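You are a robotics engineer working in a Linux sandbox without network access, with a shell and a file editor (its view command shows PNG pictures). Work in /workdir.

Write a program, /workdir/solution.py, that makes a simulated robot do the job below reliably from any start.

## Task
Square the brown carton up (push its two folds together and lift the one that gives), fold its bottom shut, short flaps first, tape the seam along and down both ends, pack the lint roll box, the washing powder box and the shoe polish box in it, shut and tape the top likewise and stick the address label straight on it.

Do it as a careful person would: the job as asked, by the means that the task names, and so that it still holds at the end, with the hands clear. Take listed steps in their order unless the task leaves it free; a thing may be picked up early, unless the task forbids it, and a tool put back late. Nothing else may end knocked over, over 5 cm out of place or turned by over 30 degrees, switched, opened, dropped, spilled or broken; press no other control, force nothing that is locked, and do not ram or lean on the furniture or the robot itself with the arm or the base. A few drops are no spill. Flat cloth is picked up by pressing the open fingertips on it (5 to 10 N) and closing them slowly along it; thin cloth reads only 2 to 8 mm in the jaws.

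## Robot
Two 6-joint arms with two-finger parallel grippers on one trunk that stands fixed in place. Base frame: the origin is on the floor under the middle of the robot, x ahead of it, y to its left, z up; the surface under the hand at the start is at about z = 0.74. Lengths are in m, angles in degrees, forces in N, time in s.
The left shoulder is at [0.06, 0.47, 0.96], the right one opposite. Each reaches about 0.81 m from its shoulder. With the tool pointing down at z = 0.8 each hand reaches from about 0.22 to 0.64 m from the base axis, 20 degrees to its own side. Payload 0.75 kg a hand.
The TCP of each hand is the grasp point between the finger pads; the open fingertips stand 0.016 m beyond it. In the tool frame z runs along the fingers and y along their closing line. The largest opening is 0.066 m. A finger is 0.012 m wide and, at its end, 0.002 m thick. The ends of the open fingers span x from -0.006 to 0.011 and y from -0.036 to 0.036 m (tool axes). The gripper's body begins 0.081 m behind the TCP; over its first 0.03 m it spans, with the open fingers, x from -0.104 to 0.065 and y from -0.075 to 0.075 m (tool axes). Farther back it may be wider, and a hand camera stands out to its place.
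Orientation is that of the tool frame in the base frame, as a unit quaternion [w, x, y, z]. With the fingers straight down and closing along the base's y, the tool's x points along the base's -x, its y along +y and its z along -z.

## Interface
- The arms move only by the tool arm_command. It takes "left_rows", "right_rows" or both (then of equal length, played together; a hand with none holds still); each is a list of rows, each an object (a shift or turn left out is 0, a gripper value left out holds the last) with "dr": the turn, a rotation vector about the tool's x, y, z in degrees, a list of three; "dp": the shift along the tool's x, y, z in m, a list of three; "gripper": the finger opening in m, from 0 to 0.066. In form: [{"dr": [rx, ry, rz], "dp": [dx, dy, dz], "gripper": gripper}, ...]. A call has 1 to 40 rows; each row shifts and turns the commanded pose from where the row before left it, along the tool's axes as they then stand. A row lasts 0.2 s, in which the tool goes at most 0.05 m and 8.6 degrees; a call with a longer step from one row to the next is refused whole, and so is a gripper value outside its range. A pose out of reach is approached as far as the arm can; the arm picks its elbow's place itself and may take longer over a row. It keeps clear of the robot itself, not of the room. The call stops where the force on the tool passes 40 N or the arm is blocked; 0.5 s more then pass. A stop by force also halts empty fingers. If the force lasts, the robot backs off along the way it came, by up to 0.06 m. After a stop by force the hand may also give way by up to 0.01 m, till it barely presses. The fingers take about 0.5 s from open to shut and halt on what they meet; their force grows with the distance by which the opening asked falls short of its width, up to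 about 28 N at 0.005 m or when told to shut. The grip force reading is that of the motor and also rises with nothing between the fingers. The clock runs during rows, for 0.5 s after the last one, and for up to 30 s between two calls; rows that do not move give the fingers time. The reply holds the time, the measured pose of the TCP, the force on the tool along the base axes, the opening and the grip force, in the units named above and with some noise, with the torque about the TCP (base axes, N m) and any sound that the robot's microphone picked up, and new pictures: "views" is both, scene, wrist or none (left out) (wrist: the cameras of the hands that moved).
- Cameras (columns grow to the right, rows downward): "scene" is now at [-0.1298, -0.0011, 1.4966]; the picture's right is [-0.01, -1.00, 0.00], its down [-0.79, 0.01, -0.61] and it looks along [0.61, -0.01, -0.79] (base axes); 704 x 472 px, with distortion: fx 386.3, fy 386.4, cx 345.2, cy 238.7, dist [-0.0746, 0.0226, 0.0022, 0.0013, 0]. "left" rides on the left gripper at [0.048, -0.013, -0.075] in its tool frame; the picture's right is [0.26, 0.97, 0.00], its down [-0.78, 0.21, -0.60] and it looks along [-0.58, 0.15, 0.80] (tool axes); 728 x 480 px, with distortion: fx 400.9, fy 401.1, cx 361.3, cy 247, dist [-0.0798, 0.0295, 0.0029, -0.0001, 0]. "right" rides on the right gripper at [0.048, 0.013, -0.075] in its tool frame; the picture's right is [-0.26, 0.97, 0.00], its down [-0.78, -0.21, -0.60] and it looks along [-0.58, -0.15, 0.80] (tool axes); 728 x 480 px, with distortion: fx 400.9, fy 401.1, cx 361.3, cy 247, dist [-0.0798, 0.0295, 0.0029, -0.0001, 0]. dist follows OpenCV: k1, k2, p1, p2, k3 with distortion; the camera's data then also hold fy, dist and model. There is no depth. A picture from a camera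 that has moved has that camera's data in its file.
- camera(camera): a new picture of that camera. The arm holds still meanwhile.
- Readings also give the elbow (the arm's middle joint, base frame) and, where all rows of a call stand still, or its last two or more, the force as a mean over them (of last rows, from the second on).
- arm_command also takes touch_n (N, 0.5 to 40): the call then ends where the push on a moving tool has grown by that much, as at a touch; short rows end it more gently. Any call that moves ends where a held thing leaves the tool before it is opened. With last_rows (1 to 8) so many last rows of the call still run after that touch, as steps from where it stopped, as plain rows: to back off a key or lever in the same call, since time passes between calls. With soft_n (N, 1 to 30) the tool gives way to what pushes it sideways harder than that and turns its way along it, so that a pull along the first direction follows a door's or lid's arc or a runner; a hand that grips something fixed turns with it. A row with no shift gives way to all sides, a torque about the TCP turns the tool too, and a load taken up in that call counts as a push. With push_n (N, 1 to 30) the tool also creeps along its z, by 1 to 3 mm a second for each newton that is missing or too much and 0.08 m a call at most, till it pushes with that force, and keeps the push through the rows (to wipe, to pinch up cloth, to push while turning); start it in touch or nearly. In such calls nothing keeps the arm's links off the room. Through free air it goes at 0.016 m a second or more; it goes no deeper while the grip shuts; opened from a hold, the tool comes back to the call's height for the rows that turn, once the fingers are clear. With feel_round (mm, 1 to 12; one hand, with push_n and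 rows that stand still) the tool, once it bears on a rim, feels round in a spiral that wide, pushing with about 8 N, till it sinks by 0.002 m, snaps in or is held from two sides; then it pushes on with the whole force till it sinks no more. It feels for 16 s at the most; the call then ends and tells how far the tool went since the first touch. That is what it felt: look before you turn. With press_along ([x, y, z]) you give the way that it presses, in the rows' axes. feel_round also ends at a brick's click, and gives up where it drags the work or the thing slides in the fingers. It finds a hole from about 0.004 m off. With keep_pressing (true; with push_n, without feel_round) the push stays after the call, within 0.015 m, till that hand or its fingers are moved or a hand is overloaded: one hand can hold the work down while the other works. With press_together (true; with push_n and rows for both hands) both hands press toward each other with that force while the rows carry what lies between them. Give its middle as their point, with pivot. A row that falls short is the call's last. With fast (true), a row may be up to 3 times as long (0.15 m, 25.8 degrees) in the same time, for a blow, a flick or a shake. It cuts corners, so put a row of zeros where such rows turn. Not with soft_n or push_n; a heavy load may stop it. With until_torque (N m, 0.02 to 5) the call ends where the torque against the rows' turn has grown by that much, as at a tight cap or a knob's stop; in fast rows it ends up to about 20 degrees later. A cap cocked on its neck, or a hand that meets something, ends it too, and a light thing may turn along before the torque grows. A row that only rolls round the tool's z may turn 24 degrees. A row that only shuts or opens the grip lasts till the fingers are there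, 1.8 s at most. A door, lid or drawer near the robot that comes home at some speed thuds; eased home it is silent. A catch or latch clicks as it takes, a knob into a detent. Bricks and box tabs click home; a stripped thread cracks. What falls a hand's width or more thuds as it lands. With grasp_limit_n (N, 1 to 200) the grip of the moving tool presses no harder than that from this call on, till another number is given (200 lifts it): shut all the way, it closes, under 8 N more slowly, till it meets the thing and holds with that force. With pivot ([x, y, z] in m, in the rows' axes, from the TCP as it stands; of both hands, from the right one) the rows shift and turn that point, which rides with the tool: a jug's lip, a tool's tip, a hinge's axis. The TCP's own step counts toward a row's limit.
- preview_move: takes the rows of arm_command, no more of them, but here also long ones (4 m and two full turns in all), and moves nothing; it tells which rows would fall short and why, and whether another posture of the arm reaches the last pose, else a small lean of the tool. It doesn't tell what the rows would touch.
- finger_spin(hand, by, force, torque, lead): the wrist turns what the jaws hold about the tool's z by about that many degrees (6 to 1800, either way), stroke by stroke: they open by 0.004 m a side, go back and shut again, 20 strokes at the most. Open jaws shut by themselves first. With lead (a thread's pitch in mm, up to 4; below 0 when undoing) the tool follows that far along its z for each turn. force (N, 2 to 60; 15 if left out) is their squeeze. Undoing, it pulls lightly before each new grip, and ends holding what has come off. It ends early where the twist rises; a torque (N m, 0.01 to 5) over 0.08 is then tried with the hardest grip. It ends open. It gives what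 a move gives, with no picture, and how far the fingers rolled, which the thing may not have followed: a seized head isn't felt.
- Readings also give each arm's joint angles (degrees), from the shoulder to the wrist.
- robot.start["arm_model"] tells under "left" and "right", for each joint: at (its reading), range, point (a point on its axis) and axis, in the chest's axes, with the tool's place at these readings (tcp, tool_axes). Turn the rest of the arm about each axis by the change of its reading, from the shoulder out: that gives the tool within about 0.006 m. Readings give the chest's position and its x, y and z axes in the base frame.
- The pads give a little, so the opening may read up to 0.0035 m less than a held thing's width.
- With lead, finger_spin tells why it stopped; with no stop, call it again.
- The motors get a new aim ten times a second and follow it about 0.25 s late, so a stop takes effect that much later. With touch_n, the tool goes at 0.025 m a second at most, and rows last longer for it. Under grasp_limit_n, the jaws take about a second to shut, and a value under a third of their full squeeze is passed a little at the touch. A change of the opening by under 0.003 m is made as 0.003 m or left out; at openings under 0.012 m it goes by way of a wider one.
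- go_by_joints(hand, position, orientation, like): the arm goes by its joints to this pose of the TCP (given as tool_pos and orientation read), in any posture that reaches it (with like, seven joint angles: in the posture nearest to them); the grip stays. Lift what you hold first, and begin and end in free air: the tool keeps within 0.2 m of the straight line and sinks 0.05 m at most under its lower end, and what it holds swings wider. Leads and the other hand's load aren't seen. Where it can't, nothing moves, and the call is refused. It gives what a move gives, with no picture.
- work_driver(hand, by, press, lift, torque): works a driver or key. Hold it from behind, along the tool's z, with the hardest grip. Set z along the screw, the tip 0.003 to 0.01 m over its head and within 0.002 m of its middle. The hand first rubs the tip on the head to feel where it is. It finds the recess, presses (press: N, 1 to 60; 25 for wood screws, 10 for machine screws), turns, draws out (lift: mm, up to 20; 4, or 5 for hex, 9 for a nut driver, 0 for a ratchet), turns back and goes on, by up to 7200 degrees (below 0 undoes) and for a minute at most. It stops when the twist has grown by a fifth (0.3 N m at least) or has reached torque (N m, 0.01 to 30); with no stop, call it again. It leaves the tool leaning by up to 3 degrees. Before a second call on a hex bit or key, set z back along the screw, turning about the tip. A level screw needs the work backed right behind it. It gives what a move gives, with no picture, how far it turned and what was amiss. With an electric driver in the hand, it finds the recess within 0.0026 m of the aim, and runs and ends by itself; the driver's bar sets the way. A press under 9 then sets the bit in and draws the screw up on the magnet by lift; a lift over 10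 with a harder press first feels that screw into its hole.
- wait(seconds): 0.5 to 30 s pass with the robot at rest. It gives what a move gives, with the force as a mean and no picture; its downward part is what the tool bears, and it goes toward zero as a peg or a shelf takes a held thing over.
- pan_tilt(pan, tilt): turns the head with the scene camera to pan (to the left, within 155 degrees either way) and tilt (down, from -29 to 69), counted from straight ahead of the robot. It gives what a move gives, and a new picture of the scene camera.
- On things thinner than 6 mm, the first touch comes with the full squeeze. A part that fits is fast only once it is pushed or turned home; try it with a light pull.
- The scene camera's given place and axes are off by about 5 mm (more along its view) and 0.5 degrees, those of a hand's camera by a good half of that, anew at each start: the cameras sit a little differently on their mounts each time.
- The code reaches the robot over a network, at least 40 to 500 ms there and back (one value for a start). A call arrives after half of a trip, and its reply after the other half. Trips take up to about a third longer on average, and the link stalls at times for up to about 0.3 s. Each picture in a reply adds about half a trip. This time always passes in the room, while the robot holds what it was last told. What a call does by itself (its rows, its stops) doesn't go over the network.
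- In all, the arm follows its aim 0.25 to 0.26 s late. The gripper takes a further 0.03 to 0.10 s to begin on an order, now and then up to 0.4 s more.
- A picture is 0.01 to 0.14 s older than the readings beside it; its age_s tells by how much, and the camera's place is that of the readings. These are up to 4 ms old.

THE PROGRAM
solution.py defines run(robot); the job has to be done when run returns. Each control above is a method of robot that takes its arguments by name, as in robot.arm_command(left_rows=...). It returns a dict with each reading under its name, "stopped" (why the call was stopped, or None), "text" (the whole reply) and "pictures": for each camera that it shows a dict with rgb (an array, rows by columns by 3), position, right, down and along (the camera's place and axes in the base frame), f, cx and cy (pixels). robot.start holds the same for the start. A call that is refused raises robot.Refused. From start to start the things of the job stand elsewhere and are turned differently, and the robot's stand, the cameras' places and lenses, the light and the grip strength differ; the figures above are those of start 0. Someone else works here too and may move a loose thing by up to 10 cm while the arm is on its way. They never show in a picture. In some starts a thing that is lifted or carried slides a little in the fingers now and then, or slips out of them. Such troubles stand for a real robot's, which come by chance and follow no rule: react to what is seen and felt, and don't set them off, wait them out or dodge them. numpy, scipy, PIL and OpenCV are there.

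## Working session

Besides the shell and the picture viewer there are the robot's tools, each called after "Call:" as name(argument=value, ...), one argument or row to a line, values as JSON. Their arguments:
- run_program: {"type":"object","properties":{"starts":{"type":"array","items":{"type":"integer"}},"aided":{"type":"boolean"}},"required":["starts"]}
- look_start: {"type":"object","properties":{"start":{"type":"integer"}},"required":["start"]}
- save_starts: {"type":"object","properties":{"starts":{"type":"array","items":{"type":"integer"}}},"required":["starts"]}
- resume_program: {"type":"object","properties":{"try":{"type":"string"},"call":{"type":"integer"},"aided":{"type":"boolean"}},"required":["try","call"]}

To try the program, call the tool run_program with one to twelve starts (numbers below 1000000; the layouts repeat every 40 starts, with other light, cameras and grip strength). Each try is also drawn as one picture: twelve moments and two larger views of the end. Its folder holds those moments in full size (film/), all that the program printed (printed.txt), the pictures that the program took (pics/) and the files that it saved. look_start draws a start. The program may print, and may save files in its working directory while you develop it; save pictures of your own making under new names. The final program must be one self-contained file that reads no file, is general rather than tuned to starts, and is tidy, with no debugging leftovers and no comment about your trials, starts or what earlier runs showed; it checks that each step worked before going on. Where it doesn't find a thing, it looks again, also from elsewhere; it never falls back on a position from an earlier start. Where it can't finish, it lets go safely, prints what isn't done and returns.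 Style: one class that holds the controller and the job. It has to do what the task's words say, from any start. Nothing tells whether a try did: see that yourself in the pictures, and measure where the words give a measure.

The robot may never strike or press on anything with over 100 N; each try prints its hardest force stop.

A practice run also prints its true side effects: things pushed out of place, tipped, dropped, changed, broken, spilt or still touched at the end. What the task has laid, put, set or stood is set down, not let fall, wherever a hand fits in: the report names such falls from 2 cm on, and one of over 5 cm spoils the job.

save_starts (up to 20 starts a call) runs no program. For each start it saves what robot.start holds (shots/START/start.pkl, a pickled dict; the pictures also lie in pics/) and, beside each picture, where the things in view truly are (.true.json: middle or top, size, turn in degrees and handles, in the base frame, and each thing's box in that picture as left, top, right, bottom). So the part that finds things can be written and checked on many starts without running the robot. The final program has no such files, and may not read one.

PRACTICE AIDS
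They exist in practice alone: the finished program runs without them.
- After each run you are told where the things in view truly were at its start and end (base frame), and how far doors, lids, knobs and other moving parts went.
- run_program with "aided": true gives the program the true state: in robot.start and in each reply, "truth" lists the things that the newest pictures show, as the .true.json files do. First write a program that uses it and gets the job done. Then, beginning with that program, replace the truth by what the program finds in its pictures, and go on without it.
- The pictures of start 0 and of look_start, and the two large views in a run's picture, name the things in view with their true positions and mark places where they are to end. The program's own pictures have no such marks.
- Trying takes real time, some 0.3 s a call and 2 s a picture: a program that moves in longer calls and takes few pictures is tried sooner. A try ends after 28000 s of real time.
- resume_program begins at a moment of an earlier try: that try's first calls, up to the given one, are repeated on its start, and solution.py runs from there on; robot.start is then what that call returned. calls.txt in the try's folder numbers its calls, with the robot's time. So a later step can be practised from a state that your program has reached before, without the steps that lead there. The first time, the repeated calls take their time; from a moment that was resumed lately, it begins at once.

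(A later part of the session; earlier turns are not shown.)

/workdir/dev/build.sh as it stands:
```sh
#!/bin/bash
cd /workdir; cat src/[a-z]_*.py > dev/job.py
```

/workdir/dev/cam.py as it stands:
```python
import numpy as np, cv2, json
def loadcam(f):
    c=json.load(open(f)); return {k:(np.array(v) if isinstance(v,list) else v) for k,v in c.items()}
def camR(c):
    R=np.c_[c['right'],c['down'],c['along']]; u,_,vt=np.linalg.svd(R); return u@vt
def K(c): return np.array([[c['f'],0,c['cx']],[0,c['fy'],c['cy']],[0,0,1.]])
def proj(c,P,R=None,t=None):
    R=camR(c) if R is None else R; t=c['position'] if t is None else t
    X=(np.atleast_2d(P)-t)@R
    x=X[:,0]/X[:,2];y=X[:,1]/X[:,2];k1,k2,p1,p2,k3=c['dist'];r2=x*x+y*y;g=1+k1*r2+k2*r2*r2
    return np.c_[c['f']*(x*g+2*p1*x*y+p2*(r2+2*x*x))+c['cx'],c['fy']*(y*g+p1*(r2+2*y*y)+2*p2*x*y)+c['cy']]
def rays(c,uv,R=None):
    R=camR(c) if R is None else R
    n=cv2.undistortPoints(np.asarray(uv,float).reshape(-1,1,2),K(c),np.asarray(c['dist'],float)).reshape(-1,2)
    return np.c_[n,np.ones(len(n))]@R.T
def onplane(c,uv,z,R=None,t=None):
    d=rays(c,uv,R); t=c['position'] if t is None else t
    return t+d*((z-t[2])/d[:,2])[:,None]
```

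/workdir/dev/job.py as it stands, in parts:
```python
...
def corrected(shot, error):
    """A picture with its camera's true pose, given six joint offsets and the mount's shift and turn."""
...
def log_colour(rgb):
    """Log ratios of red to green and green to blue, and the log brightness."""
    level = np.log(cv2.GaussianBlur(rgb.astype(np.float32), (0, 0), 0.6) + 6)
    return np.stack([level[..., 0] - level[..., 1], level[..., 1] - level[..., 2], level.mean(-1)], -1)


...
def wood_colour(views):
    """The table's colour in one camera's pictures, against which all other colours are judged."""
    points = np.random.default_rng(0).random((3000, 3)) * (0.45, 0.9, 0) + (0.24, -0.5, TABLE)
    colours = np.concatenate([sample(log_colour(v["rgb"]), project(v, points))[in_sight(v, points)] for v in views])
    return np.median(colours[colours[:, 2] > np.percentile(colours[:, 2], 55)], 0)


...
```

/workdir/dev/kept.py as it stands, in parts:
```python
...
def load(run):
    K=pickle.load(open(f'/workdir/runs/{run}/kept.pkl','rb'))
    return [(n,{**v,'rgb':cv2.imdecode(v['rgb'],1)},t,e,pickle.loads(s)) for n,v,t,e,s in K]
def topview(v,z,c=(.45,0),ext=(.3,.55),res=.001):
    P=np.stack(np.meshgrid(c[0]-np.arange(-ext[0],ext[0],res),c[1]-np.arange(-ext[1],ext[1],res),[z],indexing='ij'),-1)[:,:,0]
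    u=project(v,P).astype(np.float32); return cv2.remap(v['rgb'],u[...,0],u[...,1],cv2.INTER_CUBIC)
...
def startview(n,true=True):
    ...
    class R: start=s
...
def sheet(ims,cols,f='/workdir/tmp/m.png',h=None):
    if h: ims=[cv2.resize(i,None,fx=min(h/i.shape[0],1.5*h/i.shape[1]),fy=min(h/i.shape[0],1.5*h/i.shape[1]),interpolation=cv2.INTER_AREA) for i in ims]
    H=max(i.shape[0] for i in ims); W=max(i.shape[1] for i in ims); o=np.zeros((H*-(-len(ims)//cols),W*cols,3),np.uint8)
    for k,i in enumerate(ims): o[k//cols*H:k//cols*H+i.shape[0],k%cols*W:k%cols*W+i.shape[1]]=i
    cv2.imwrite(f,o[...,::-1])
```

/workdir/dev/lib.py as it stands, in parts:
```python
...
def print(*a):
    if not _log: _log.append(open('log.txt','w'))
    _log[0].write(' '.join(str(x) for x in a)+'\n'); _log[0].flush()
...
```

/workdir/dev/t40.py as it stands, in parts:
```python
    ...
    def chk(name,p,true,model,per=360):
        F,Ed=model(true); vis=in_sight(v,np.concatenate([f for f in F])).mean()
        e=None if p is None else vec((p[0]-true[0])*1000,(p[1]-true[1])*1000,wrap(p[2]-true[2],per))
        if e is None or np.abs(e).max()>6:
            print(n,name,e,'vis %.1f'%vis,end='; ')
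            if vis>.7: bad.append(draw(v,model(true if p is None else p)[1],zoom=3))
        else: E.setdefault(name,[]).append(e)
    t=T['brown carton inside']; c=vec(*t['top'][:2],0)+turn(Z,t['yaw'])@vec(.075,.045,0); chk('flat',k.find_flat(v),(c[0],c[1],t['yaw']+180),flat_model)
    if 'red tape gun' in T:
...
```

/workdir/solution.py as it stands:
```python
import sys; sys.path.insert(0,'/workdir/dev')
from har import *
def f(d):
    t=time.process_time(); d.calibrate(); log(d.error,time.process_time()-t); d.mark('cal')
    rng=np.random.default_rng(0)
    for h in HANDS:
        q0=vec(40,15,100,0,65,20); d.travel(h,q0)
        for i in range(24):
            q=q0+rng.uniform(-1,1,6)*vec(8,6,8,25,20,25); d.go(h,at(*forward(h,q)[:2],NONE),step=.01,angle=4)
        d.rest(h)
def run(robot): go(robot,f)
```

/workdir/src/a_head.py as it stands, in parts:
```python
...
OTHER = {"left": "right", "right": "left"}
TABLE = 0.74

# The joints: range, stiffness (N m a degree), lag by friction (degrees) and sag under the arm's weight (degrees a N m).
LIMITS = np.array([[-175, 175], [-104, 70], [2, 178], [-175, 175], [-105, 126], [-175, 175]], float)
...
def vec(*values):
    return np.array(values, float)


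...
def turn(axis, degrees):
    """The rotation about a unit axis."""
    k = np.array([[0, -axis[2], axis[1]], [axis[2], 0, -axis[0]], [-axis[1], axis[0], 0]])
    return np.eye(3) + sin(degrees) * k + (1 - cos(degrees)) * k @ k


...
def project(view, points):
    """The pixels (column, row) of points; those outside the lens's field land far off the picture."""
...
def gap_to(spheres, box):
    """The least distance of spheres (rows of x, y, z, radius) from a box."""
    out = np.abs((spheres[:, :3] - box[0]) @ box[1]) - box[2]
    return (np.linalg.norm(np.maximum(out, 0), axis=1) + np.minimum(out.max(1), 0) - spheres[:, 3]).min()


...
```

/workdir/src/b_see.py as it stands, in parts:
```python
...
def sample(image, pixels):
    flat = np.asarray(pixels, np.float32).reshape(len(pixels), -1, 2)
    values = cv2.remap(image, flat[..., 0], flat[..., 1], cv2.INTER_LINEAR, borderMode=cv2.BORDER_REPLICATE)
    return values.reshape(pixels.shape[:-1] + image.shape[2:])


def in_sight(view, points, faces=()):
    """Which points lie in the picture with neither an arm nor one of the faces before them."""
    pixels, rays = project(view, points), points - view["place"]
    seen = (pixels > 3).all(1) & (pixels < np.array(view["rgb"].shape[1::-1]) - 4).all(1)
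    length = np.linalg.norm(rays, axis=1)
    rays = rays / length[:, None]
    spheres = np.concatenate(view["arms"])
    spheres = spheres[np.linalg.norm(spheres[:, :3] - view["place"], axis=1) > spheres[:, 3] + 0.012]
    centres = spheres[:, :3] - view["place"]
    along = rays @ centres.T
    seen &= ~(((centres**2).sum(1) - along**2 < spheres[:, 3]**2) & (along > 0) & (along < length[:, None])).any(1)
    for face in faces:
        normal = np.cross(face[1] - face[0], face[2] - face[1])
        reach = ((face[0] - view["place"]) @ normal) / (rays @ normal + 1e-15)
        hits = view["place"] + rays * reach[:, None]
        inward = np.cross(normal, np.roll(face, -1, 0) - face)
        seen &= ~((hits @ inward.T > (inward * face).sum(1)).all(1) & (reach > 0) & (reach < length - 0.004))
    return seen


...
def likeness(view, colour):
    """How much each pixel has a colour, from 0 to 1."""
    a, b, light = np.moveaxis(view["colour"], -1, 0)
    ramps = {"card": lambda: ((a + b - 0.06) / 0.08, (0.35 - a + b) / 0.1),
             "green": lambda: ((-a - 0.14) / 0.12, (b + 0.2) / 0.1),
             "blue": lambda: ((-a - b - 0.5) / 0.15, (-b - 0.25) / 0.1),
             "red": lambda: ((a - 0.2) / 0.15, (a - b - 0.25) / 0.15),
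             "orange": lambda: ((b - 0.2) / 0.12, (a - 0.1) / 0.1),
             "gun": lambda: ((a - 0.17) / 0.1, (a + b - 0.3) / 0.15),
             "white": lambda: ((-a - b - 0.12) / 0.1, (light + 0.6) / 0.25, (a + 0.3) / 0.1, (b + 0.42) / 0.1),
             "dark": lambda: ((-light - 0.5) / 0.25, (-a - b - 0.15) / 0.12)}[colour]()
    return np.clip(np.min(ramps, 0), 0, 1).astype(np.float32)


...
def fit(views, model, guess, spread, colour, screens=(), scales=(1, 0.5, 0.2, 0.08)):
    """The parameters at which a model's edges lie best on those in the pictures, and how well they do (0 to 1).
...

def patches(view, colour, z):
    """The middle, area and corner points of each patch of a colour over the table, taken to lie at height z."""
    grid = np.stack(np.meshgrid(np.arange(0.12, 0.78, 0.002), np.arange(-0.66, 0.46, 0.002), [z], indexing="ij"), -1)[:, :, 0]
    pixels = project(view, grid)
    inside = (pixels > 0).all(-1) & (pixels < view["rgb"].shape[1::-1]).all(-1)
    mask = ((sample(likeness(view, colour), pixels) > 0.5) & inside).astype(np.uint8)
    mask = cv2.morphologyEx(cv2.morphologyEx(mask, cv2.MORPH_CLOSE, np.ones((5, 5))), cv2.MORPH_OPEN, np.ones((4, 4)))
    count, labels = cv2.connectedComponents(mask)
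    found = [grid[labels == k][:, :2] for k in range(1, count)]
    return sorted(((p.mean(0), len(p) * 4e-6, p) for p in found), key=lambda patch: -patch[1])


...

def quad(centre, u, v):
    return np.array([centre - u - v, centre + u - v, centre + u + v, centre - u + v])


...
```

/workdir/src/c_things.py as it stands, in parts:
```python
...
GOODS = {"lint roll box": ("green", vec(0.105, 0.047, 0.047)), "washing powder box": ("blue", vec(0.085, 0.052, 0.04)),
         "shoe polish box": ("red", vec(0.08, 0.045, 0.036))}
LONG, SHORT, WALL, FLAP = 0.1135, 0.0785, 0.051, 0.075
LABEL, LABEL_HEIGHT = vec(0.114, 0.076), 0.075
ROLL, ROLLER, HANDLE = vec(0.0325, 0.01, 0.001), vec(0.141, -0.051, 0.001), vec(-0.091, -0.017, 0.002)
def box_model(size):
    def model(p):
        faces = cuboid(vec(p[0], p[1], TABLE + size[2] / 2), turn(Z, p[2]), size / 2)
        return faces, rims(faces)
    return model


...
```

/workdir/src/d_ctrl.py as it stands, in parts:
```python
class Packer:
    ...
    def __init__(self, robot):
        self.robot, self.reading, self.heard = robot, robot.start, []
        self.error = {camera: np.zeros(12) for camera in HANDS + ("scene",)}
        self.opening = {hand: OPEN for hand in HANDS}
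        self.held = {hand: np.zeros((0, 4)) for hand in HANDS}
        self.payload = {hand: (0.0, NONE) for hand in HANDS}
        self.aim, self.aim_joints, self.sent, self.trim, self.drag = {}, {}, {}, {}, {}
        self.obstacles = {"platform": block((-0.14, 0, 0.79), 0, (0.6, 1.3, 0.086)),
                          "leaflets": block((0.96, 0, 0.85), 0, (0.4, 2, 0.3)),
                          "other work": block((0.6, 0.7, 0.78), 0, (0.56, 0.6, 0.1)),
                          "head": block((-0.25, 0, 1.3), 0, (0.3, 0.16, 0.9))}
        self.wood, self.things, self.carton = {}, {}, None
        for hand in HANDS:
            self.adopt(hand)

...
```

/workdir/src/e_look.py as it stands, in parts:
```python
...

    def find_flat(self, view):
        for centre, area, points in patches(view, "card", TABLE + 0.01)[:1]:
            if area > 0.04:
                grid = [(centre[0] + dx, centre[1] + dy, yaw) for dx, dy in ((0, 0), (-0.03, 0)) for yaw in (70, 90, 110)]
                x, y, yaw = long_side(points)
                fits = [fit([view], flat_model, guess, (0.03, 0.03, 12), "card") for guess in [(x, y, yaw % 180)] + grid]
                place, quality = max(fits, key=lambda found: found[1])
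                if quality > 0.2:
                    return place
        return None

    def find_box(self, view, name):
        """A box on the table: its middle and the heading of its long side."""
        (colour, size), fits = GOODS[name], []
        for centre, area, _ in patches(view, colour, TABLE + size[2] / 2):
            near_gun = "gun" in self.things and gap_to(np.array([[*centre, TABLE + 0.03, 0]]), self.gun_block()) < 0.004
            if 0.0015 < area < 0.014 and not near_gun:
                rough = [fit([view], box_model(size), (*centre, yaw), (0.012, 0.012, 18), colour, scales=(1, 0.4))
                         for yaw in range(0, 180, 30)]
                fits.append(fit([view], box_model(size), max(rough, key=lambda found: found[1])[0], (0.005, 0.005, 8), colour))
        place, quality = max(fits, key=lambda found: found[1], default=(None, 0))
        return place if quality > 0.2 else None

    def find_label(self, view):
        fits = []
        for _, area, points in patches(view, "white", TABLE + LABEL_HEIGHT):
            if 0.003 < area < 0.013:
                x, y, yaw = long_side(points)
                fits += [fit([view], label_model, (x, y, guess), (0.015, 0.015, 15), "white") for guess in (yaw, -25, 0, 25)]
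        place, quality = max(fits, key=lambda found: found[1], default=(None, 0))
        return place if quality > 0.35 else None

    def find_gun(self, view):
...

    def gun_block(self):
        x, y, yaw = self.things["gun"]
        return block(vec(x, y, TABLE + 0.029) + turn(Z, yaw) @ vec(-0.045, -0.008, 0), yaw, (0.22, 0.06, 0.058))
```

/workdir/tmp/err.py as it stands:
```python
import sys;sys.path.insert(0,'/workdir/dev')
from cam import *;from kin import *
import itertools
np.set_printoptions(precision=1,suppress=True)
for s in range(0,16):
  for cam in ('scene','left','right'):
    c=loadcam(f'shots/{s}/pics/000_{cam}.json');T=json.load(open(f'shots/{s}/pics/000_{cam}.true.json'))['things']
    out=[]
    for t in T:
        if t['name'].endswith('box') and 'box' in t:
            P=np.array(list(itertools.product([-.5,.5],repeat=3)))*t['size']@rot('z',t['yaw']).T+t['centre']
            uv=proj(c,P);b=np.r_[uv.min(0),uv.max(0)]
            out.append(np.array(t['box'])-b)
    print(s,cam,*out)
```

```bash
cd /workdir; python3 - <<'E'
import re
s=open('src/b_see.py').read()
a=s.index('def patches'); b=s.index('def quad')
s=s[:a]+'''def from_above(view, colour, z):
    """A grid over the table at height z, 4 mm fine, and how much it has a colour: -0.5 to 0.5, or 0 where hidden."""
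    grid = np.stack(np.meshgrid(np.arange(0.08, 0.8, 0.004), np.arange(-0.68, 0.48, 0.004), [z], indexing="ij"), -1)[:, :, 0]
    seen = in_sight(view, grid.reshape(-1, 3)).reshape(grid.shape[:2])
    return grid, (sample(cv2.blur(likeness(view, colour), (2, 2)), project(view, grid)) - 0.5) * seen


def candidates(view, colour, z, size, yaws, count=2, rim=0.02):
    """The places and headings at which a rectangle of a colour stands out best from what lies round it."""
    grid, like = from_above(view, colour, z)
    reach = int((np.hypot(*size[:2]) / 2 + rim) / 0.004) + 2
    cells = np.moveaxis(np.mgrid[-reach:reach + 1, -reach:reach + 1], 0, -1) * 0.004
    scores = []
    for yaw in yaws:
        out = (np.abs(cells @ turn(Z, yaw)[:2, :2]) - np.array(size[:2]) / 2).max(-1)
        inside, ring = out < 0, (out > 0.002) & (out < rim)
        scores.append(cv2.filter2D(like, -1, inside / inside.sum() - 0.7 * ring / ring.sum(), borderType=cv2.BORDER_CONSTANT))
    scores, found = np.array(scores), []
    while len(found) < count and scores.max() > 0.3:
        k, i, j = np.unravel_index(scores.argmax(), scores.shape)
        found.append(vec(*grid[i, j, :2], yaws[k]))
        scores[:, np.linalg.norm(grid - grid[i, j], axis=-1) < 0.7 * size[1]] = 0
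    return found


def best_fit(fits, least):
    place, quality = max(fits, key=lambda found: found[1], default=(None, 0))
    return place if quality > least else None


'''+s[b:]
s=s.replace("    for face in faces:\n        normal = np.cross","    for face in [PLATFORM, *faces]:\n        normal = np.cross")
open('src/b_see.py','w').write(s)
s=open('src/a_head.py').read()
s=s.replace("TABLE = 0.74\n","TABLE = 0.74\nPLATFORM = np.array([[-0.4, -0.7, 0.833], [0.162, -0.7, 0.833], [0.162, 0.7, 0.833], [-0.4, 0.7, 0.833]])\n")
open('src/a_head.py','w').write(s)
s=open('src/e_look.py').read()
a=s.index('    def find_flat'); b=s.index('    def gun_block')
s=s[:a]+'''    def find_flat(self, view):
        guesses = candidates(view, "card", TABLE + 0.01, FLAT, np.arange(45, 136, 5))
        return best_fit([fit([view], flat_model, guess, (0.02, 0.02, 6), "card") for guess in guesses], 0.12)

    def find_box(self, view, name):
        """A box on the table: its middle and the heading of its long side."""
        (colour, size), fits = GOODS[name], []
        for x, y, _ in candidates(view, colour, TABLE + size[2] / 2, size + 0.01, np.arange(0, 180, 15), 4):
            if "gun" not in self.things or gap_to(np.array([[x, y, TABLE + 0.03, 0]]), self.gun_block()) > 0.01:
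                rough = [fit([view], box_model(size), (x, y, yaw), (0.012, 0.012, 14), colour, scales=(1, 0.4, 0.15))
                         for yaw in range(0, 180, 20)]
                fits.append(fit([view], box_model(size), best_fit(rough, -1), (0.005, 0.005, 8), colour))
        return best_fit(fits, 0.2)

    def find_label(self, view):
        fits = []
        for guess in candidates(view, "white", TABLE + LABEL_HEIGHT, LABEL, np.arange(-60, 61, 10), 6):
            place, quality = fit([view], label_model, guess, (0.015, 0.015, 12), "white")
            feeder = np.array([vec(*place[:2], TABLE + LABEL_HEIGHT) + turn(Z, place[2]) @ vec(x, y, 0)
                               for x in (0, 0.03, 0.06) for y in (-0.048, 0.048)])
            if sample(likeness(view, "dark"), project(view, feeder)).mean() > 0.5:
                fits.append((place, quality))
        return best_fit(fits, 0.3)

    def find_gun(self, view):
        hubs = candidates(view, "red", TABLE + 0.053, (0.064, 0.064), [0], 4)
        rough = [fit([view], gun_model, (*(hub - turn(Z, yaw) @ ROLL)[:2], yaw), (0.01, 0.01, 10), "gun", scales=(1, 0.4))
                 for hub in hubs for yaw in range(-45, 61, 15)]
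        guess = best_fit(rough, 0.1)
        return None if guess is None else best_fit([fit([view], gun_model, guess, (0.005, 0.005, 4), "gun")], 0.2)

'''+s[b:]
open('src/e_look.py','w').write(s)
s=open('src/c_things.py').read()
s=s.replace("LABEL, LABEL_HEIGHT","FLAT = vec(0.372, 0.25)\nLABEL, LABEL_HEIGHT",1)
open('src/c_things.py','w').write(s)
E
dev/build.sh; cd dev; python3 t40.py; cd ..; ls runs/014* runs/069*
```

```text
1 gun [ 1.4755  6.0827 -0.7543] vis 1.0; 1 shoe [5.6426 7.2692 4.9296] vis 0.4; 4 flat [36.7334  1.2683  4.6186] vis 0.8; 8 gun [-5.7955  6.0924 -1.6775] vis 1.0; 10 flat None vis 1.0; 10 gun [10.1757  0.5835  0.7691] vis 1.0; 12 wash [ 16.8255 -14.3381   1.95  ] vis 0.8; 16 gun [ 6.5717  4.3518 -0.6263] vis 1.0; 16 shoe [ 1.0327  5.0655 46.5158] vis 1.0; 17 flat None vis 0.8; 17 gun [ 8.0441 -0.1762  0.6108] vis 1.0; 18 flat [38.6135  0.1927 -2.3486] vis 0.8; 18 gun [ 6.8517 -1.6482  0.2737] vis 1.0; 19 wash None vis 0.5; 21 flat [39.6342 -2.2896  1.4007] vis 0.8; 21 gun [ 9.8774 -0.8968  1.6544] vis 1.0; 22 shoe None vis 0.4; 23 lint [ 6.7534  2.4997 -0.5013] vis 1.0; 23 wash [ 7.0374 -1.3912 -3.9363] vis 0.9; 25 wash None vis 0.1; 26 wash [ 19.9503 -17.0928  88.9993] vis 1.0; 27 gun [ 7.8452 -3.0448  1.4723] vis 1.0; 28 flat [42.2607  4.4861 14.0147] vis 0.9; 29 gun [ 6.8661 -0.1546 -0.1239] vis 1.0; 29 shoe [ 7.5262  1.3095 -3.3342] vis 0.2; 30 gun [ 7.9639 -1.8405  0.7446] vis 1.0; 31 flat [-6.0797 -1.3246 -0.7899] vis 1.0; 32 flat [-1.9107  6.3929 -0.5908] vis 1.0; 32 gun [-14.1272  15.7735  -4.6087] vis 1.0; 32 lint [12.7353 -0.4443 -1.4812] vis 1.0; 35 lint [6.9561 3.0324 0.4914] vis 1.0; 35 label None vis 0.5; 36 label None vis 0.8; 38 flat [29.4296  4.8015 -0.6193] vis 0.8; 39 flat [44.596   1.1596  0.2367] vis 0.8; 123.4917540550232
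flat 30 [-0.8649  0.9478  0.377 ] [2.3821 1.9366 0.7023]
gun 21 [ 2.8434  1.8924 -0.5617] [2.1606 1.9194 0.5656]
lint 37 [ 2.6614  1.6872 -0.3394] [1.3041 0.8414 1.0325]
wash 35 [ 3.1268  0.9643 -0.9186] [1.4148 1.2112 2.2628]
shoe 36 [2.6604 0.4432 0.1639] [1.7803 1.0061 2.2883]
label 38 [1.2675 1.6863 0.0503] [1.4614 0.9695 1.0951]
runs/014_start0:
calls.txt
film
film.png
log.txt
pics
printed.txt
rec.pkl
solution.py
state.pkl

runs/069_start0:
calls.txt
film
film.png
log.txt
pics
printed.txt
rec.pkl
solution.py
state.pkl
```

```bash
cd /workdir; cat dev/base0.py | cut -c1-220; cat dev/lib.py | cut -c1-200 | head -120
```

```text
import numpy as np, cv2, json, pickle
from scipy.spatial.transform import Rotation as Rot
np.set_printoptions(precision=4, suppress=True, linewidth=200)
def q2R(q): return Rot.from_quat([q[1],q[2],q[3],q[0]]).as_matrix()
def R2q(R):
    q=Rot.from_matrix(R).as_quat(); return [float(q[3]),float(q[0]),float(q[1]),float(q[2])]
def rot(ax,deg):
    ax=np.array({'x':[1,0,0],'y':[0,1,0],'z':[0,0,1]}[ax] if isinstance(ax,str) else ax,float)
    return Rot.from_rotvec(ax/np.linalg.norm(ax)*np.radians(deg)).as_matrix()
DOWN=np.diag([-1.,1,-1])
def rows_to(p0,R0,p1,R1,step=0.04,ang=8,grip=None,n=None):
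    rv=Rot.from_matrix(R0.T@R1).as_rotvec()
    n=n or int(max(1,np.ceil(np.linalg.norm(p1-p0)/step),np.ceil(np.degrees(np.linalg.norm(rv))/ang)))
    rows=[];R=R0
    for i in range(n):
        row={'dp':(R.T@(p1-p0)/n).tolist(),'dr':np.degrees(rv/n).tolist()}
        if grip is not None: row['gripper']=grip
        rows.append(row);R=R@Rot.from_rotvec(rv/n).as_matrix()
    return rows
import sys,pickle,re
sys.path.insert(0,'/workdir/dev')
import numpy as np, cv2
from kin import *
from cam import *
np.set_printoptions(precision=4, suppress=True, linewidth=200)
def q2R(q): return Rot.from_quat([q[1],q[2],q[3],q[0]]).as_matrix()
def R2q(R):
    q=Rot.from_matrix(R).as_quat(); return [float(q[3]),float(q[0]),float(q[1]),float(q[2])]
def rv(R): return np.degrees(Rot.from_matrix(R).as_rotvec())
def fromrv(v): return Rot.from_rotvec(np.radians(v)).as_matrix()
DOWN=np.diag([-1.,1,-1]); Z=np.array([0,0,1.]); X=np.array([1.,0,0]); Y=np.array([0,1.,0])
A=lambda *a: np.array(a,float)
HANDS=('left','right')
_log=[]
def print(*a):
    if not _log: _log.append(open('log.txt','w'))
    _log[0].write(' '.join(str(x) for x in a)+'\n'); _log[0].flush()
class Dev:
    def __init__(s,robot,resume=None):
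        s.robot=robot; s.r=robot.start; s.n=0; s.rec=[]; s.log={}; s.truth={}; s.v={}
        s.cmd={h:s.pose(h) for h in HANDS}
        if resume:
            log=pickle.load(open(f'/workdir/runs/{resume[0]}/state.pkl','rb'))
            s.log={k:v for k,v in log.items() if k<=resume[1]}; s.n=resume[1]; s.cmd,s.truth,s.v=pickle.loads(s.log[s.n])
        s.take(s.r,0)
    def pose(s,h): return np.array(s.r[h+'_tool_pos']),q2R(s.r[h+'_orientation'])
    def q(s,h): return np.delete(s.r[h+'_joint angles'],2)
    def take(s,r,inc=1):
        s.n+=inc
        if 'left_tool_pos' in r: s.r=r
        if r.get('pictures'):
            for t in r.get('truth') or []: s.truth[t['name'].replace('brown carton ','')]=t
        s.rec.append((s.n,dict(s.cmd),{k:v for k,v in r.items() if k not in ('pictures','text')},list(r.get('pictures') or []))); pickle.dump(s.rec,open('rec.pkl','wb'))
        s.save()
    def save(s):
        s.log[s.n]=pickle.dumps((s.cmd,s.truth,s.v)); pickle.dump(s.log,open('state.pkl','wb'))
    def show(s,hs):
        for h in hs:
            p,R=s.pose(h)
            print(f'#{s.n} {h[0]}',p,'lag',np.round((s.cmd[h][0]-p)*1000,1),np.round(rv(s.cmd[h][1]@R.T),1),'F',s.r[h+'_force'],'w',s.r[h+'_width'],'q',s.q(h).round().astype(int))
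        x=[l for l in s.r['text'].split('\n') if not re.match(r'(time|left_|right_|chest|head pan|(left|right) joints allow|stops so)',l)]
        if x: print('    ',[re.sub(r'; the commanded.*|: the force on the tool changed.*','',l) for l in x])
    def go(s,left=None,right=None,v=0.03,w=7,gl=None,gr=None,hold=0,quiet=False,**kw):
        """left/right: (p,R) or list of them (same length)"""
        W={h:(x if isinstance(x,list) else [x]) for h,x in (('left',left),('right',right)) if x is not None}
        G={'left':gl,'right':gr}
        for h in HANDS:
            if G[h] is not None and h not in W: W[h]=[s.cmd[h]]*max([len(x) for x in W.values()]+[1])
        P={h:[s.cmd[h]] for h in W}
        for k in range(len(next(iter(W.values())))):
            n=1
            for h in W:
                p0,R0=P[h][-1];p1,R1=W[h][k]
                n=max(n,int(np.ceil(np.linalg.norm(p1-p0)/v-1e-6)),int(np.ceil(np.linalg.norm(rv(R0.T@R1))/w-1e-6)))
            for h in W:
                p0,R0=P[h][-1];p1,R1=W[h][k];d=rv(R0.T@R1)
                P[h]+=[(p0+(np.array(p1)-p0)*(i+1)/n,R0@fromrv(d*(i+1)/n)) for i in range(n)]
        Q={h:iknear(h,*s.cmd[h],s.q(h)) for h in W}; i=1
        while i<len(P[h]):
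            Qn={g:iknear(g,*P[g][i],Q[g]) if Q[g] is not None else None for g in W}
            big=max([np.abs(Qn[g]-Q[g]).max() for g in W if Qn[g] is not None]+[0])
            if big>10 and max(np.linalg.norm(P[g][i][0]-P[g][i-1][0])+np.linalg.norm(P[g][i][1]-P[g][i-1][1])*.1 for g in W)>3e-4:
                for g in W:
                    (p0,R0),(p1,R1)=P[g][i-1],P[g][i]; P[g].insert(i,((p0+p1)/2,R0@fromrv(rv(R0.T@R1)/2)))
            else: Q=Qn; i+=1
        for h in W: P[h]+=[P[h][-1]]*hold
        N=len(P[h])-1
        for a in range(0,N,40):
            b=min(N,a+40); args={}
            for h in W:
                rows=[]
                for i in range(a,b):
                    (p0,R0),(p1,R1)=P[h][i],P[h][i+1]
                    row={'dp':(R0.T@(p1-p0)).tolist(),'dr':rv(R0.T@R1).tolist()}
                    if G[h] is not None: row['gripper']=G[h]
                    rows.append(row)
                args[h+'_rows']=rows
            k=dict(kw)
            if b<N: k.pop('views',None)
            r=s.robot.arm_command(**args,**k); s.r=r
            m=re.search(r'stopped in row (\d+)',r['stopped'] or '')
            for h in W:
                p,R=s.pose(h)
                if m and 'row\'s line' in r['stopped']:
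                    i=a+int(m.group(1)); (p0,R0),(p1,R1)=P[h][i-1],P[h][i]; d=p1-p0
                    t=(p-p0)@d/(d@d) if d@d>1e-12 else 0
                    s.cmd[h]=(p0+t*d,R0@fromrv(rv(R0.T@R1)*np.clip(t,0,1)))
                elif r['stopped'] or 'out of reach' in r['text'] or 'push_n' in kw or 'soft_n' in kw: s.cmd[h]=(p,R)
                else: s.cmd[h]=P[h][b]
            s.take(r)
            if not quiet or r['stopped'] or 'out of reach' in r['text']: s.show(W)
            if 'out of reach' in r['text']: raise SystemExit
            if r['stopped']: return False
        return True
    def joints(s,h,p,R,like=None):
        k={} if like is None else {'like':[float(x) for x in np.insert(like,2,0)]}
        r=s.robot.go_by_joints(hand=h,position=[float(x) for x in p],orientation=R2q(R),**k); s.r=r; s.cmd[h]=(np.array(p),R); s.take(r); s.show([h])
    def best(s,h,p,R):
        return max(ik(h,p,R),key=lambda q:-abs(q[3])-abs(q[5])*.5-1000*(margin(q)<0))
    def jgo(s,h,p,R,q=None,**k):
        q=s.best(h,p,R) if q is None else q; q0=iknear(h,*s.cmd[h],s.q(h)); n=int(np.abs(q-q0).max()/5)+2
        print('jgo',h,q0.round(),q.round())
        return s.go(**{h:[fk(h,q0+(q-q0)*(i+1)/n)[:2] for i in range(n)]},v=0.045,w=8.4,**k)
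    def rel(s,h,d,**k):
        p,R=s.cmd[h]; return s.go(**{h:(p+np.array(d),R)},**k)
    def look(s,cam='scene',say=True):
        r=s.robot.camera(camera=cam); s.take(r)
        if say: s.say(r.get('truth') or [])
        return r['pictures'][cam]
    def say(s,T,names=None):
        o=[]
        for t in T:
            n=t['name'].replace('brown carton ','')
            if 'now' in t: o.append(''.join(w[0] if i!=1 or w=='wall' else w[0].upper() for i,w in enumerate(n.replace('back','Kback').split()[:2]))+f"={t['now']:.1f}")
            elif n in ('brown carton','inside') or n in (names or s.v.get('say',())): o.append(f"{n}:{t.get('centre',t.get('top'))} y{t['yaw']} t{t.get('tilt')}")
        print(f'#{s.n} T',' '.join(sorted(o)))
    def head(s,pan,tilt):
        r=s.robot.pan_tilt(pan=pan,tilt=tilt); s.take(r); return r['pictures']['scene']
    def touch(s,h,d,n=6,v=0.003):
```

```bash
cd /workdir; cat > tmp/q.py <<'E'
import sys; sys.path.insert(0,'/workdir/dev')
from kept import *
ims=[]
for n in (4,10,17,18,28,39):
    v,T=startview(n); v['colour']=log_colour(v['rgb'])-wood_colour([v])
    t=T['brown carton inside']; c=vec(*t['top'][:2],0)+turn(Z,t['yaw'])@vec(.075,.045,0); tr=vec(c[0],c[1],t['yaw']+180)
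    print(n,tr,candidates(v,'card',TABLE+.01,FLAT,np.arange(45,136,5)),fit([v],flat_model,tr,(.01,.01,4),'card'))
    g,l=from_above(v,'card',TABLE+.01)
    ims.append(cv2.resize(np.repeat(((l[::-1,::-1]+.5)*255).astype(np.uint8)[...,None],3,2),None,fx=1.4,fy=1.4))
    ims.append(cv2.resize(topview(v,TABLE+.01,(.44,-.1),(.36,.58),.004),None,fx=1.4,fy=1.4))
sheet(ims,4)
E
python3 tmp/q.py
```

```text
4 [ 0.3043 -0.1636 85.    ] [array([ 0.344, -0.164, 90.   ])] (array([ 0.3018, -0.1615, 84.7707]), np.float64(0.20729435286691245))
10 [ 0.3085 -0.1457 76.    ] [array([ 0.348, -0.148, 90.   ])] (array([ 0.3104, -0.1476, 76.6588]), np.float64(0.21576232548449412))
17 [  0.3036  -0.1792 114.    ] [array([ 0.352, -0.224, 95.   ])] (array([  0.3046,  -0.1781, 114.7178]), np.float64(0.2340631703129373))
18 [ 0.3079 -0.0715 93.    ] [array([ 0.344, -0.072, 90.   ])] (array([ 0.3113, -0.0715, 94.4151]), np.float64(0.25147854699879607))
28 [ 0.3025 -0.1167 76.    ] [array([ 0.344, -0.12 , 90.   ])] (array([ 0.2994, -0.123 , 76.0099]), np.float64(0.24139735706327925))
39 [ 0.2947 -0.1158 89.    ] [array([ 0.34 , -0.116, 90.   ])] (array([ 0.2951, -0.114 , 89.6882]), np.float64(0.199248984819305))
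```

View /workdir/tmp/m.png

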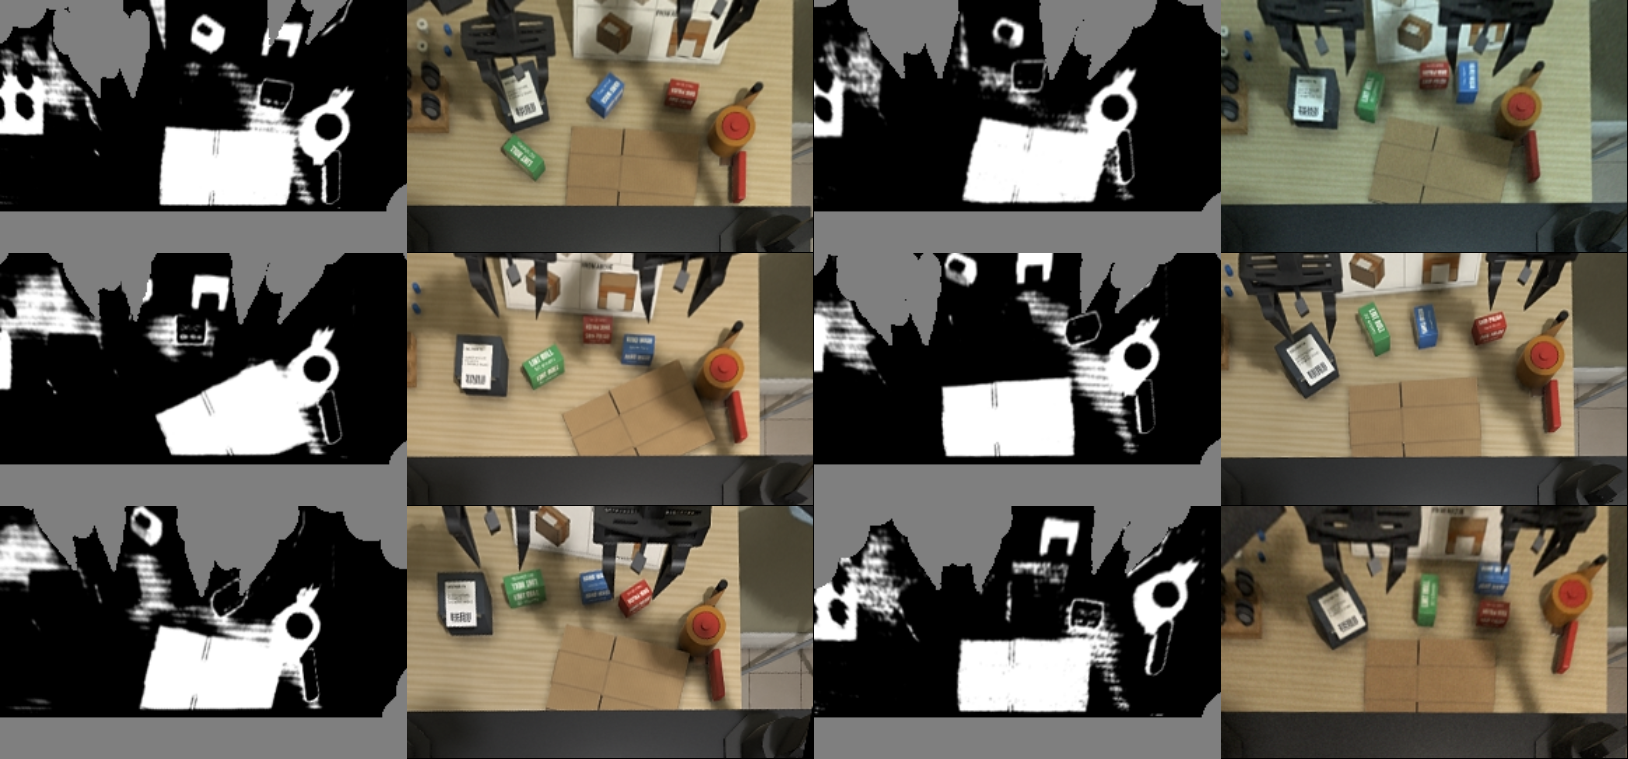

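```bash
cd /workdir; cat > tmp/q.py <<'E'
import sys; sys.path.insert(0,'/workdir/dev')
from kept import *
K=load('072_start0'); err=pickle.loads(pickle.load(open('/workdir/runs/072_start0/marks.pkl','rb'))[85])['error']
ims=[]
for n,v,t,e,s in K[2:19]:
    v=corrected(v,err[v['camera']]); im=v['rgb'].copy(); c=0
    for (x,z),col in (((.162,.833),(255,0,0)),((.183,.833),(0,255,0)),((.222,.74),(0,255,255))):
        P=np.linspace((x,-.6,z),(x,.6,z),100); loc=(P-v['place'])@v['axes']; u=project(v,P)
        for p in u[(loc[:,2]>.05)&(u>0).all(1)&(u<(720,470)).all(1)]: cv2.circle(im,tuple(p.astype(int).tolist()),2,col,-1); c+=1
    if c>40: ims.append(im)
print(len(ims)); sheet(ims[:9],3,h=330)
E
python3 tmp/q.py
```

```text
9
```

View /workdir/tmp/m.png

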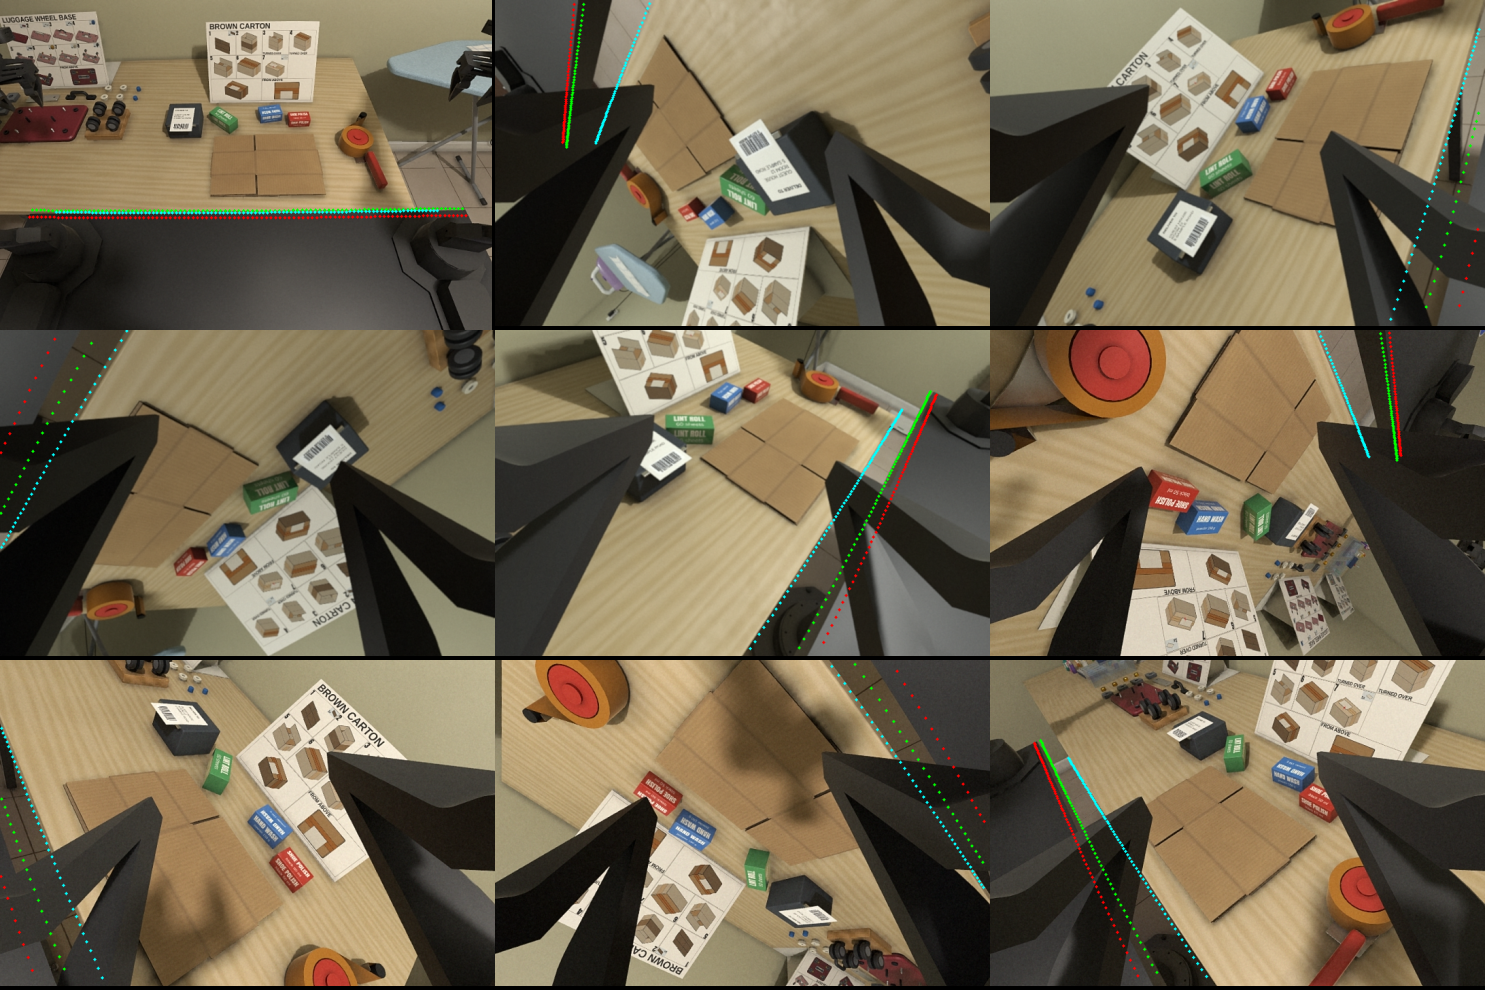

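```bash
cd /workdir; sed -i 's/\[0.162, -0.7, 0.833\], \[0.162, 0.7, 0.833\]/[0.19, -0.7, 0.833], [0.19, 0.7, 0.833]/' src/a_head.py; sed -i 's/block((-0.14, 0, 0.79), 0, (0.6, 1.3, 0.086))/block((-0.117, 0, 0.79), 0, (0.6, 1.3, 0.086))/' src/d_ctrl.py; dev/build.sh; cat > tmp/q.py <<'E'
import sys; sys.path.insert(0,'/workdir/dev')
from kept import *
rng=np.random.default_rng(0); ims=[]
for n in range(0,40,2):
    v,T=startview(n); v['colour']=log_colour(v['rgb'])-wood_colour([v])
    t=T['brown carton inside']; c=vec(*t['top'][:2],0)+turn(Z,t['yaw'])@vec(.075,.045,0); R=turn(Z,t['yaw']+180)
    L=rng.uniform(-1,1,(12000,3))*(.3,.22,0); P=c+L@R.T+Z*.745
    out=(np.abs(L[:,:2])-FLAT/2).max(1); ok=in_sight(v,P)&(P[:,0]>.24)
    for k,x in T.items():
        if 'centre' in x and 'carton' not in k: ok&=np.linalg.norm(P[:,:2]-x['centre'][:2]-np.array([.02,0]),axis=1)>(.13 if 'gun' in k or 'feed' in k else .08)
    C=sample(v['colour'],project(v,P)); im=np.full((200,240,3),255,np.uint8)
    cv2.line(im,(0,140),(240,140),(0,0,0)); cv2.line(im,(200,0),(200,200),(0,0,0))
    for m,col in ((ok&(out<-.01),(255,0,0)),(ok&(out>.012),(0,0,255))):
        x=np.clip(200+C[m,2]*150,0,239).astype(int); y=np.clip(140-(C[m,0]+C[m,1])*300,0,199).astype(int); im[y,x]=col
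    cv2.putText(im,str(n),(3,15),0,.5,(0,0,0)); ims.append(im)
sheet(ims,7)
E
python3 tmp/q.py
```

```text
(no output)
```

View /workdir/tmp/m.png

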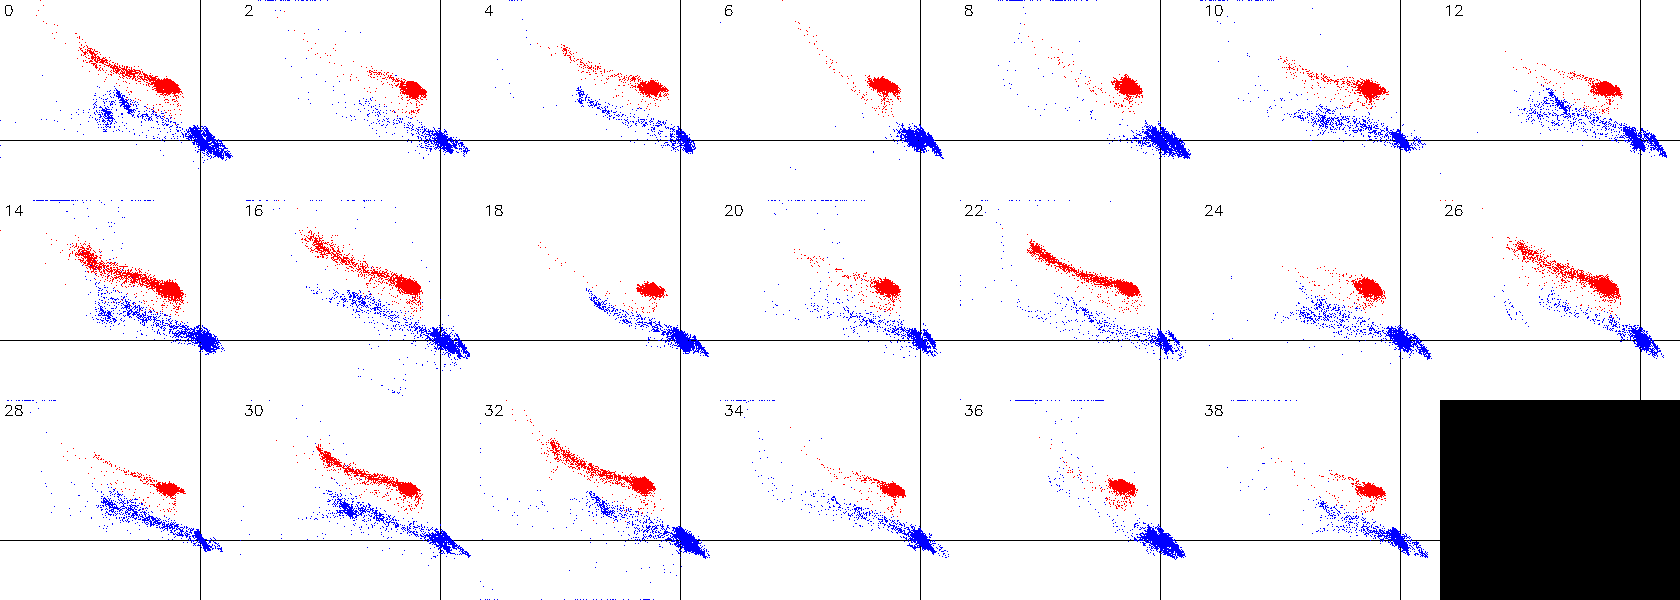

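```bash
cd /workdir; python3 - <<'E'
s=open('src/b_see.py').read()
s=s.replace('((a + b - 0.06) / 0.08, (0.35 - a + b) / 0.1)','((a + b + 0.19 * light - 0.04) / 0.06, (0.35 - a + b) / 0.1, (0.6 - a - b) / 0.1)')
open('src/b_see.py','w').write(s)
E
dev/build.sh; cd dev; sed -i 's/np.abs(e).max()>6/np.abs(e).max()>9/' t40.py; python3 t40.py; cat ../runs/014_start0/solution.py | cut -c1-240; cat ../runs/069_start0/solution.py | cut -c1-240
```

```text
10 gun [10.1757  0.5835  0.7691] vis 1.0; 12 wash [ 16.8255 -14.3381   1.95  ] vis 0.8; 16 shoe [ 1.0327  5.0655 46.5158] vis 1.0; 19 wash None vis 0.5; 21 gun [ 9.0618 -1.1176  1.706 ] vis 0.9; 22 shoe None vis 0.4; 25 wash None vis 0.1; 26 wash [ 19.9503 -17.0928  88.9993] vis 1.0; 32 gun [-14.1272  15.7735  -4.6087] vis 1.0; 32 lint [12.7353 -0.4443 -1.4812] vis 1.0; 35 label None vis 0.5; 36 label None vis 0.8; 125.28839778900146
flat 40 [-0.2741  1.3507  0.5228] [2.2396 2.2958 0.7266]
gun 29 [ 3.4204  1.6987 -0.4097] [3.1749 2.4627 0.7297]
lint 39 [ 2.8765  1.7425 -0.3222] [1.5714 0.8556 1.0146]
wash 36 [ 3.2354  0.8988 -1.0024] [1.5359 1.2554 2.2856]
shoe 38 [2.8669 0.6457 0.1973] [1.9538 1.471  2.4248]
label 38 [1.2675 1.6863 0.0503] [1.4614 0.9695 1.0951]
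import sys; sys.path.insert(0,'/workdir/dev')
from lib import *
def run(robot):
    d=Dev(robot)
    d.head(0,52)
    x=0.38; T=0.74
    R={'right':frame(A(0,sn(20),-cs(20)),x=-X),'left':frame(A(0,-sn(40),-cs(40)),x=-X)}
    tip={'right':A(0.0025,-0.033,0.016),'left':A(0.0025,-0.002,0.016)}
    y={'left':0.130,'right':-0.270}
    for z in (0.9,0.76): d.go(**{h:at([x,y[h],z],R[h],tip[h]) for h in HANDS},gl=0.0,gr=0.066,quiet=True)
    z0={}
    tp=lambda h:d.pose(h)[0]+d.pose(h)[1]@tip[h]
    for h in HANDS:
        d.touch(h,[0,0,-0.045]); z0[h]=tp(h)[2]
    print(z0)
    goal={'left':A(x,0.116,z0['left']),'right':A(x,-0.258,z0['right']+0.008)}
    off={h:A(0,0,0) for h in HANDS}
    def servo(F,n=2,a=0,say=True):
        for i in range(n):
            d.go(**{h:d.loaded(h,*at(goal[h]+off[h],R[h],tip[h]),F*A(0,SG[h]*cs(a),-sn(a)*(h=='right'))-Z*6*(h=='left'),tip[h]) for h in HANDS},v=0.005,hold=2,quiet=True)
            for h in HANDS:
                e=goal[h]-tp(h)
                if i==n-1: print(F,h,'err',np.round(e*1000,1),d.r.get(h+'_mean force'))
                if a==0: off[h]+=e*A(.7,0,.7*(h=='right'))
    servo(0,3); d.look()
    goal['left'][1]=0.114;goal['right'][1]=-0.254
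    for F in (4,10,18): servo(F,1)
    d.look()
    c=goal['right']+A(0,0.15,-0.005)
    for th,F in ((6,18),(12,18),(20,15),(30,12),(45,10),(60,10),(75,10),(85,10),(92,10)):
        goal['right']=c+0.15*A(0,-cs(th),sn(th)); servo(F,1,np.degrees(np.arctan2(.15*sn(th),.22+.15*cs(th)))); d.look()
    d.rel('right',[0,-0.06,0.04]); d.look()
    d.take(robot.wait(seconds=10)); d.look()
import sys; sys.path.insert(0,'/workdir/dev')
from lib import *
def run(robot):
    d=Dev(robot,('059_start0',188)); d.v['say']=()
    c=A(0.288,0.02,0.917); a=rot('z',3)@Y; H=guninhand(d)
    d.rel('left',(0,0,-0.012),quiet=True)
    G=lambda s,z,b: gunat(H,c+a*s+Z*z,a,b)
    gstep(d,G(-0.15,-0.035,28)); H=guninhand(d)
    for s,z,b in ((-0.12,-0.035,28),(-0.10,-0.035,28),(-0.08,-0.035,28),(-0.07,-0.03,28),(-0.07,-0.02,28),(-0.07,-0.01,28),(-0.14,-0.01,28),(-0.13,0.05,20),(-0.07,0.04,0),(-0.07,0.005,0),(-0.06,0.005,0),(-0.06,0.04,10),(0.0,0.04,20),(0.0,0.
```

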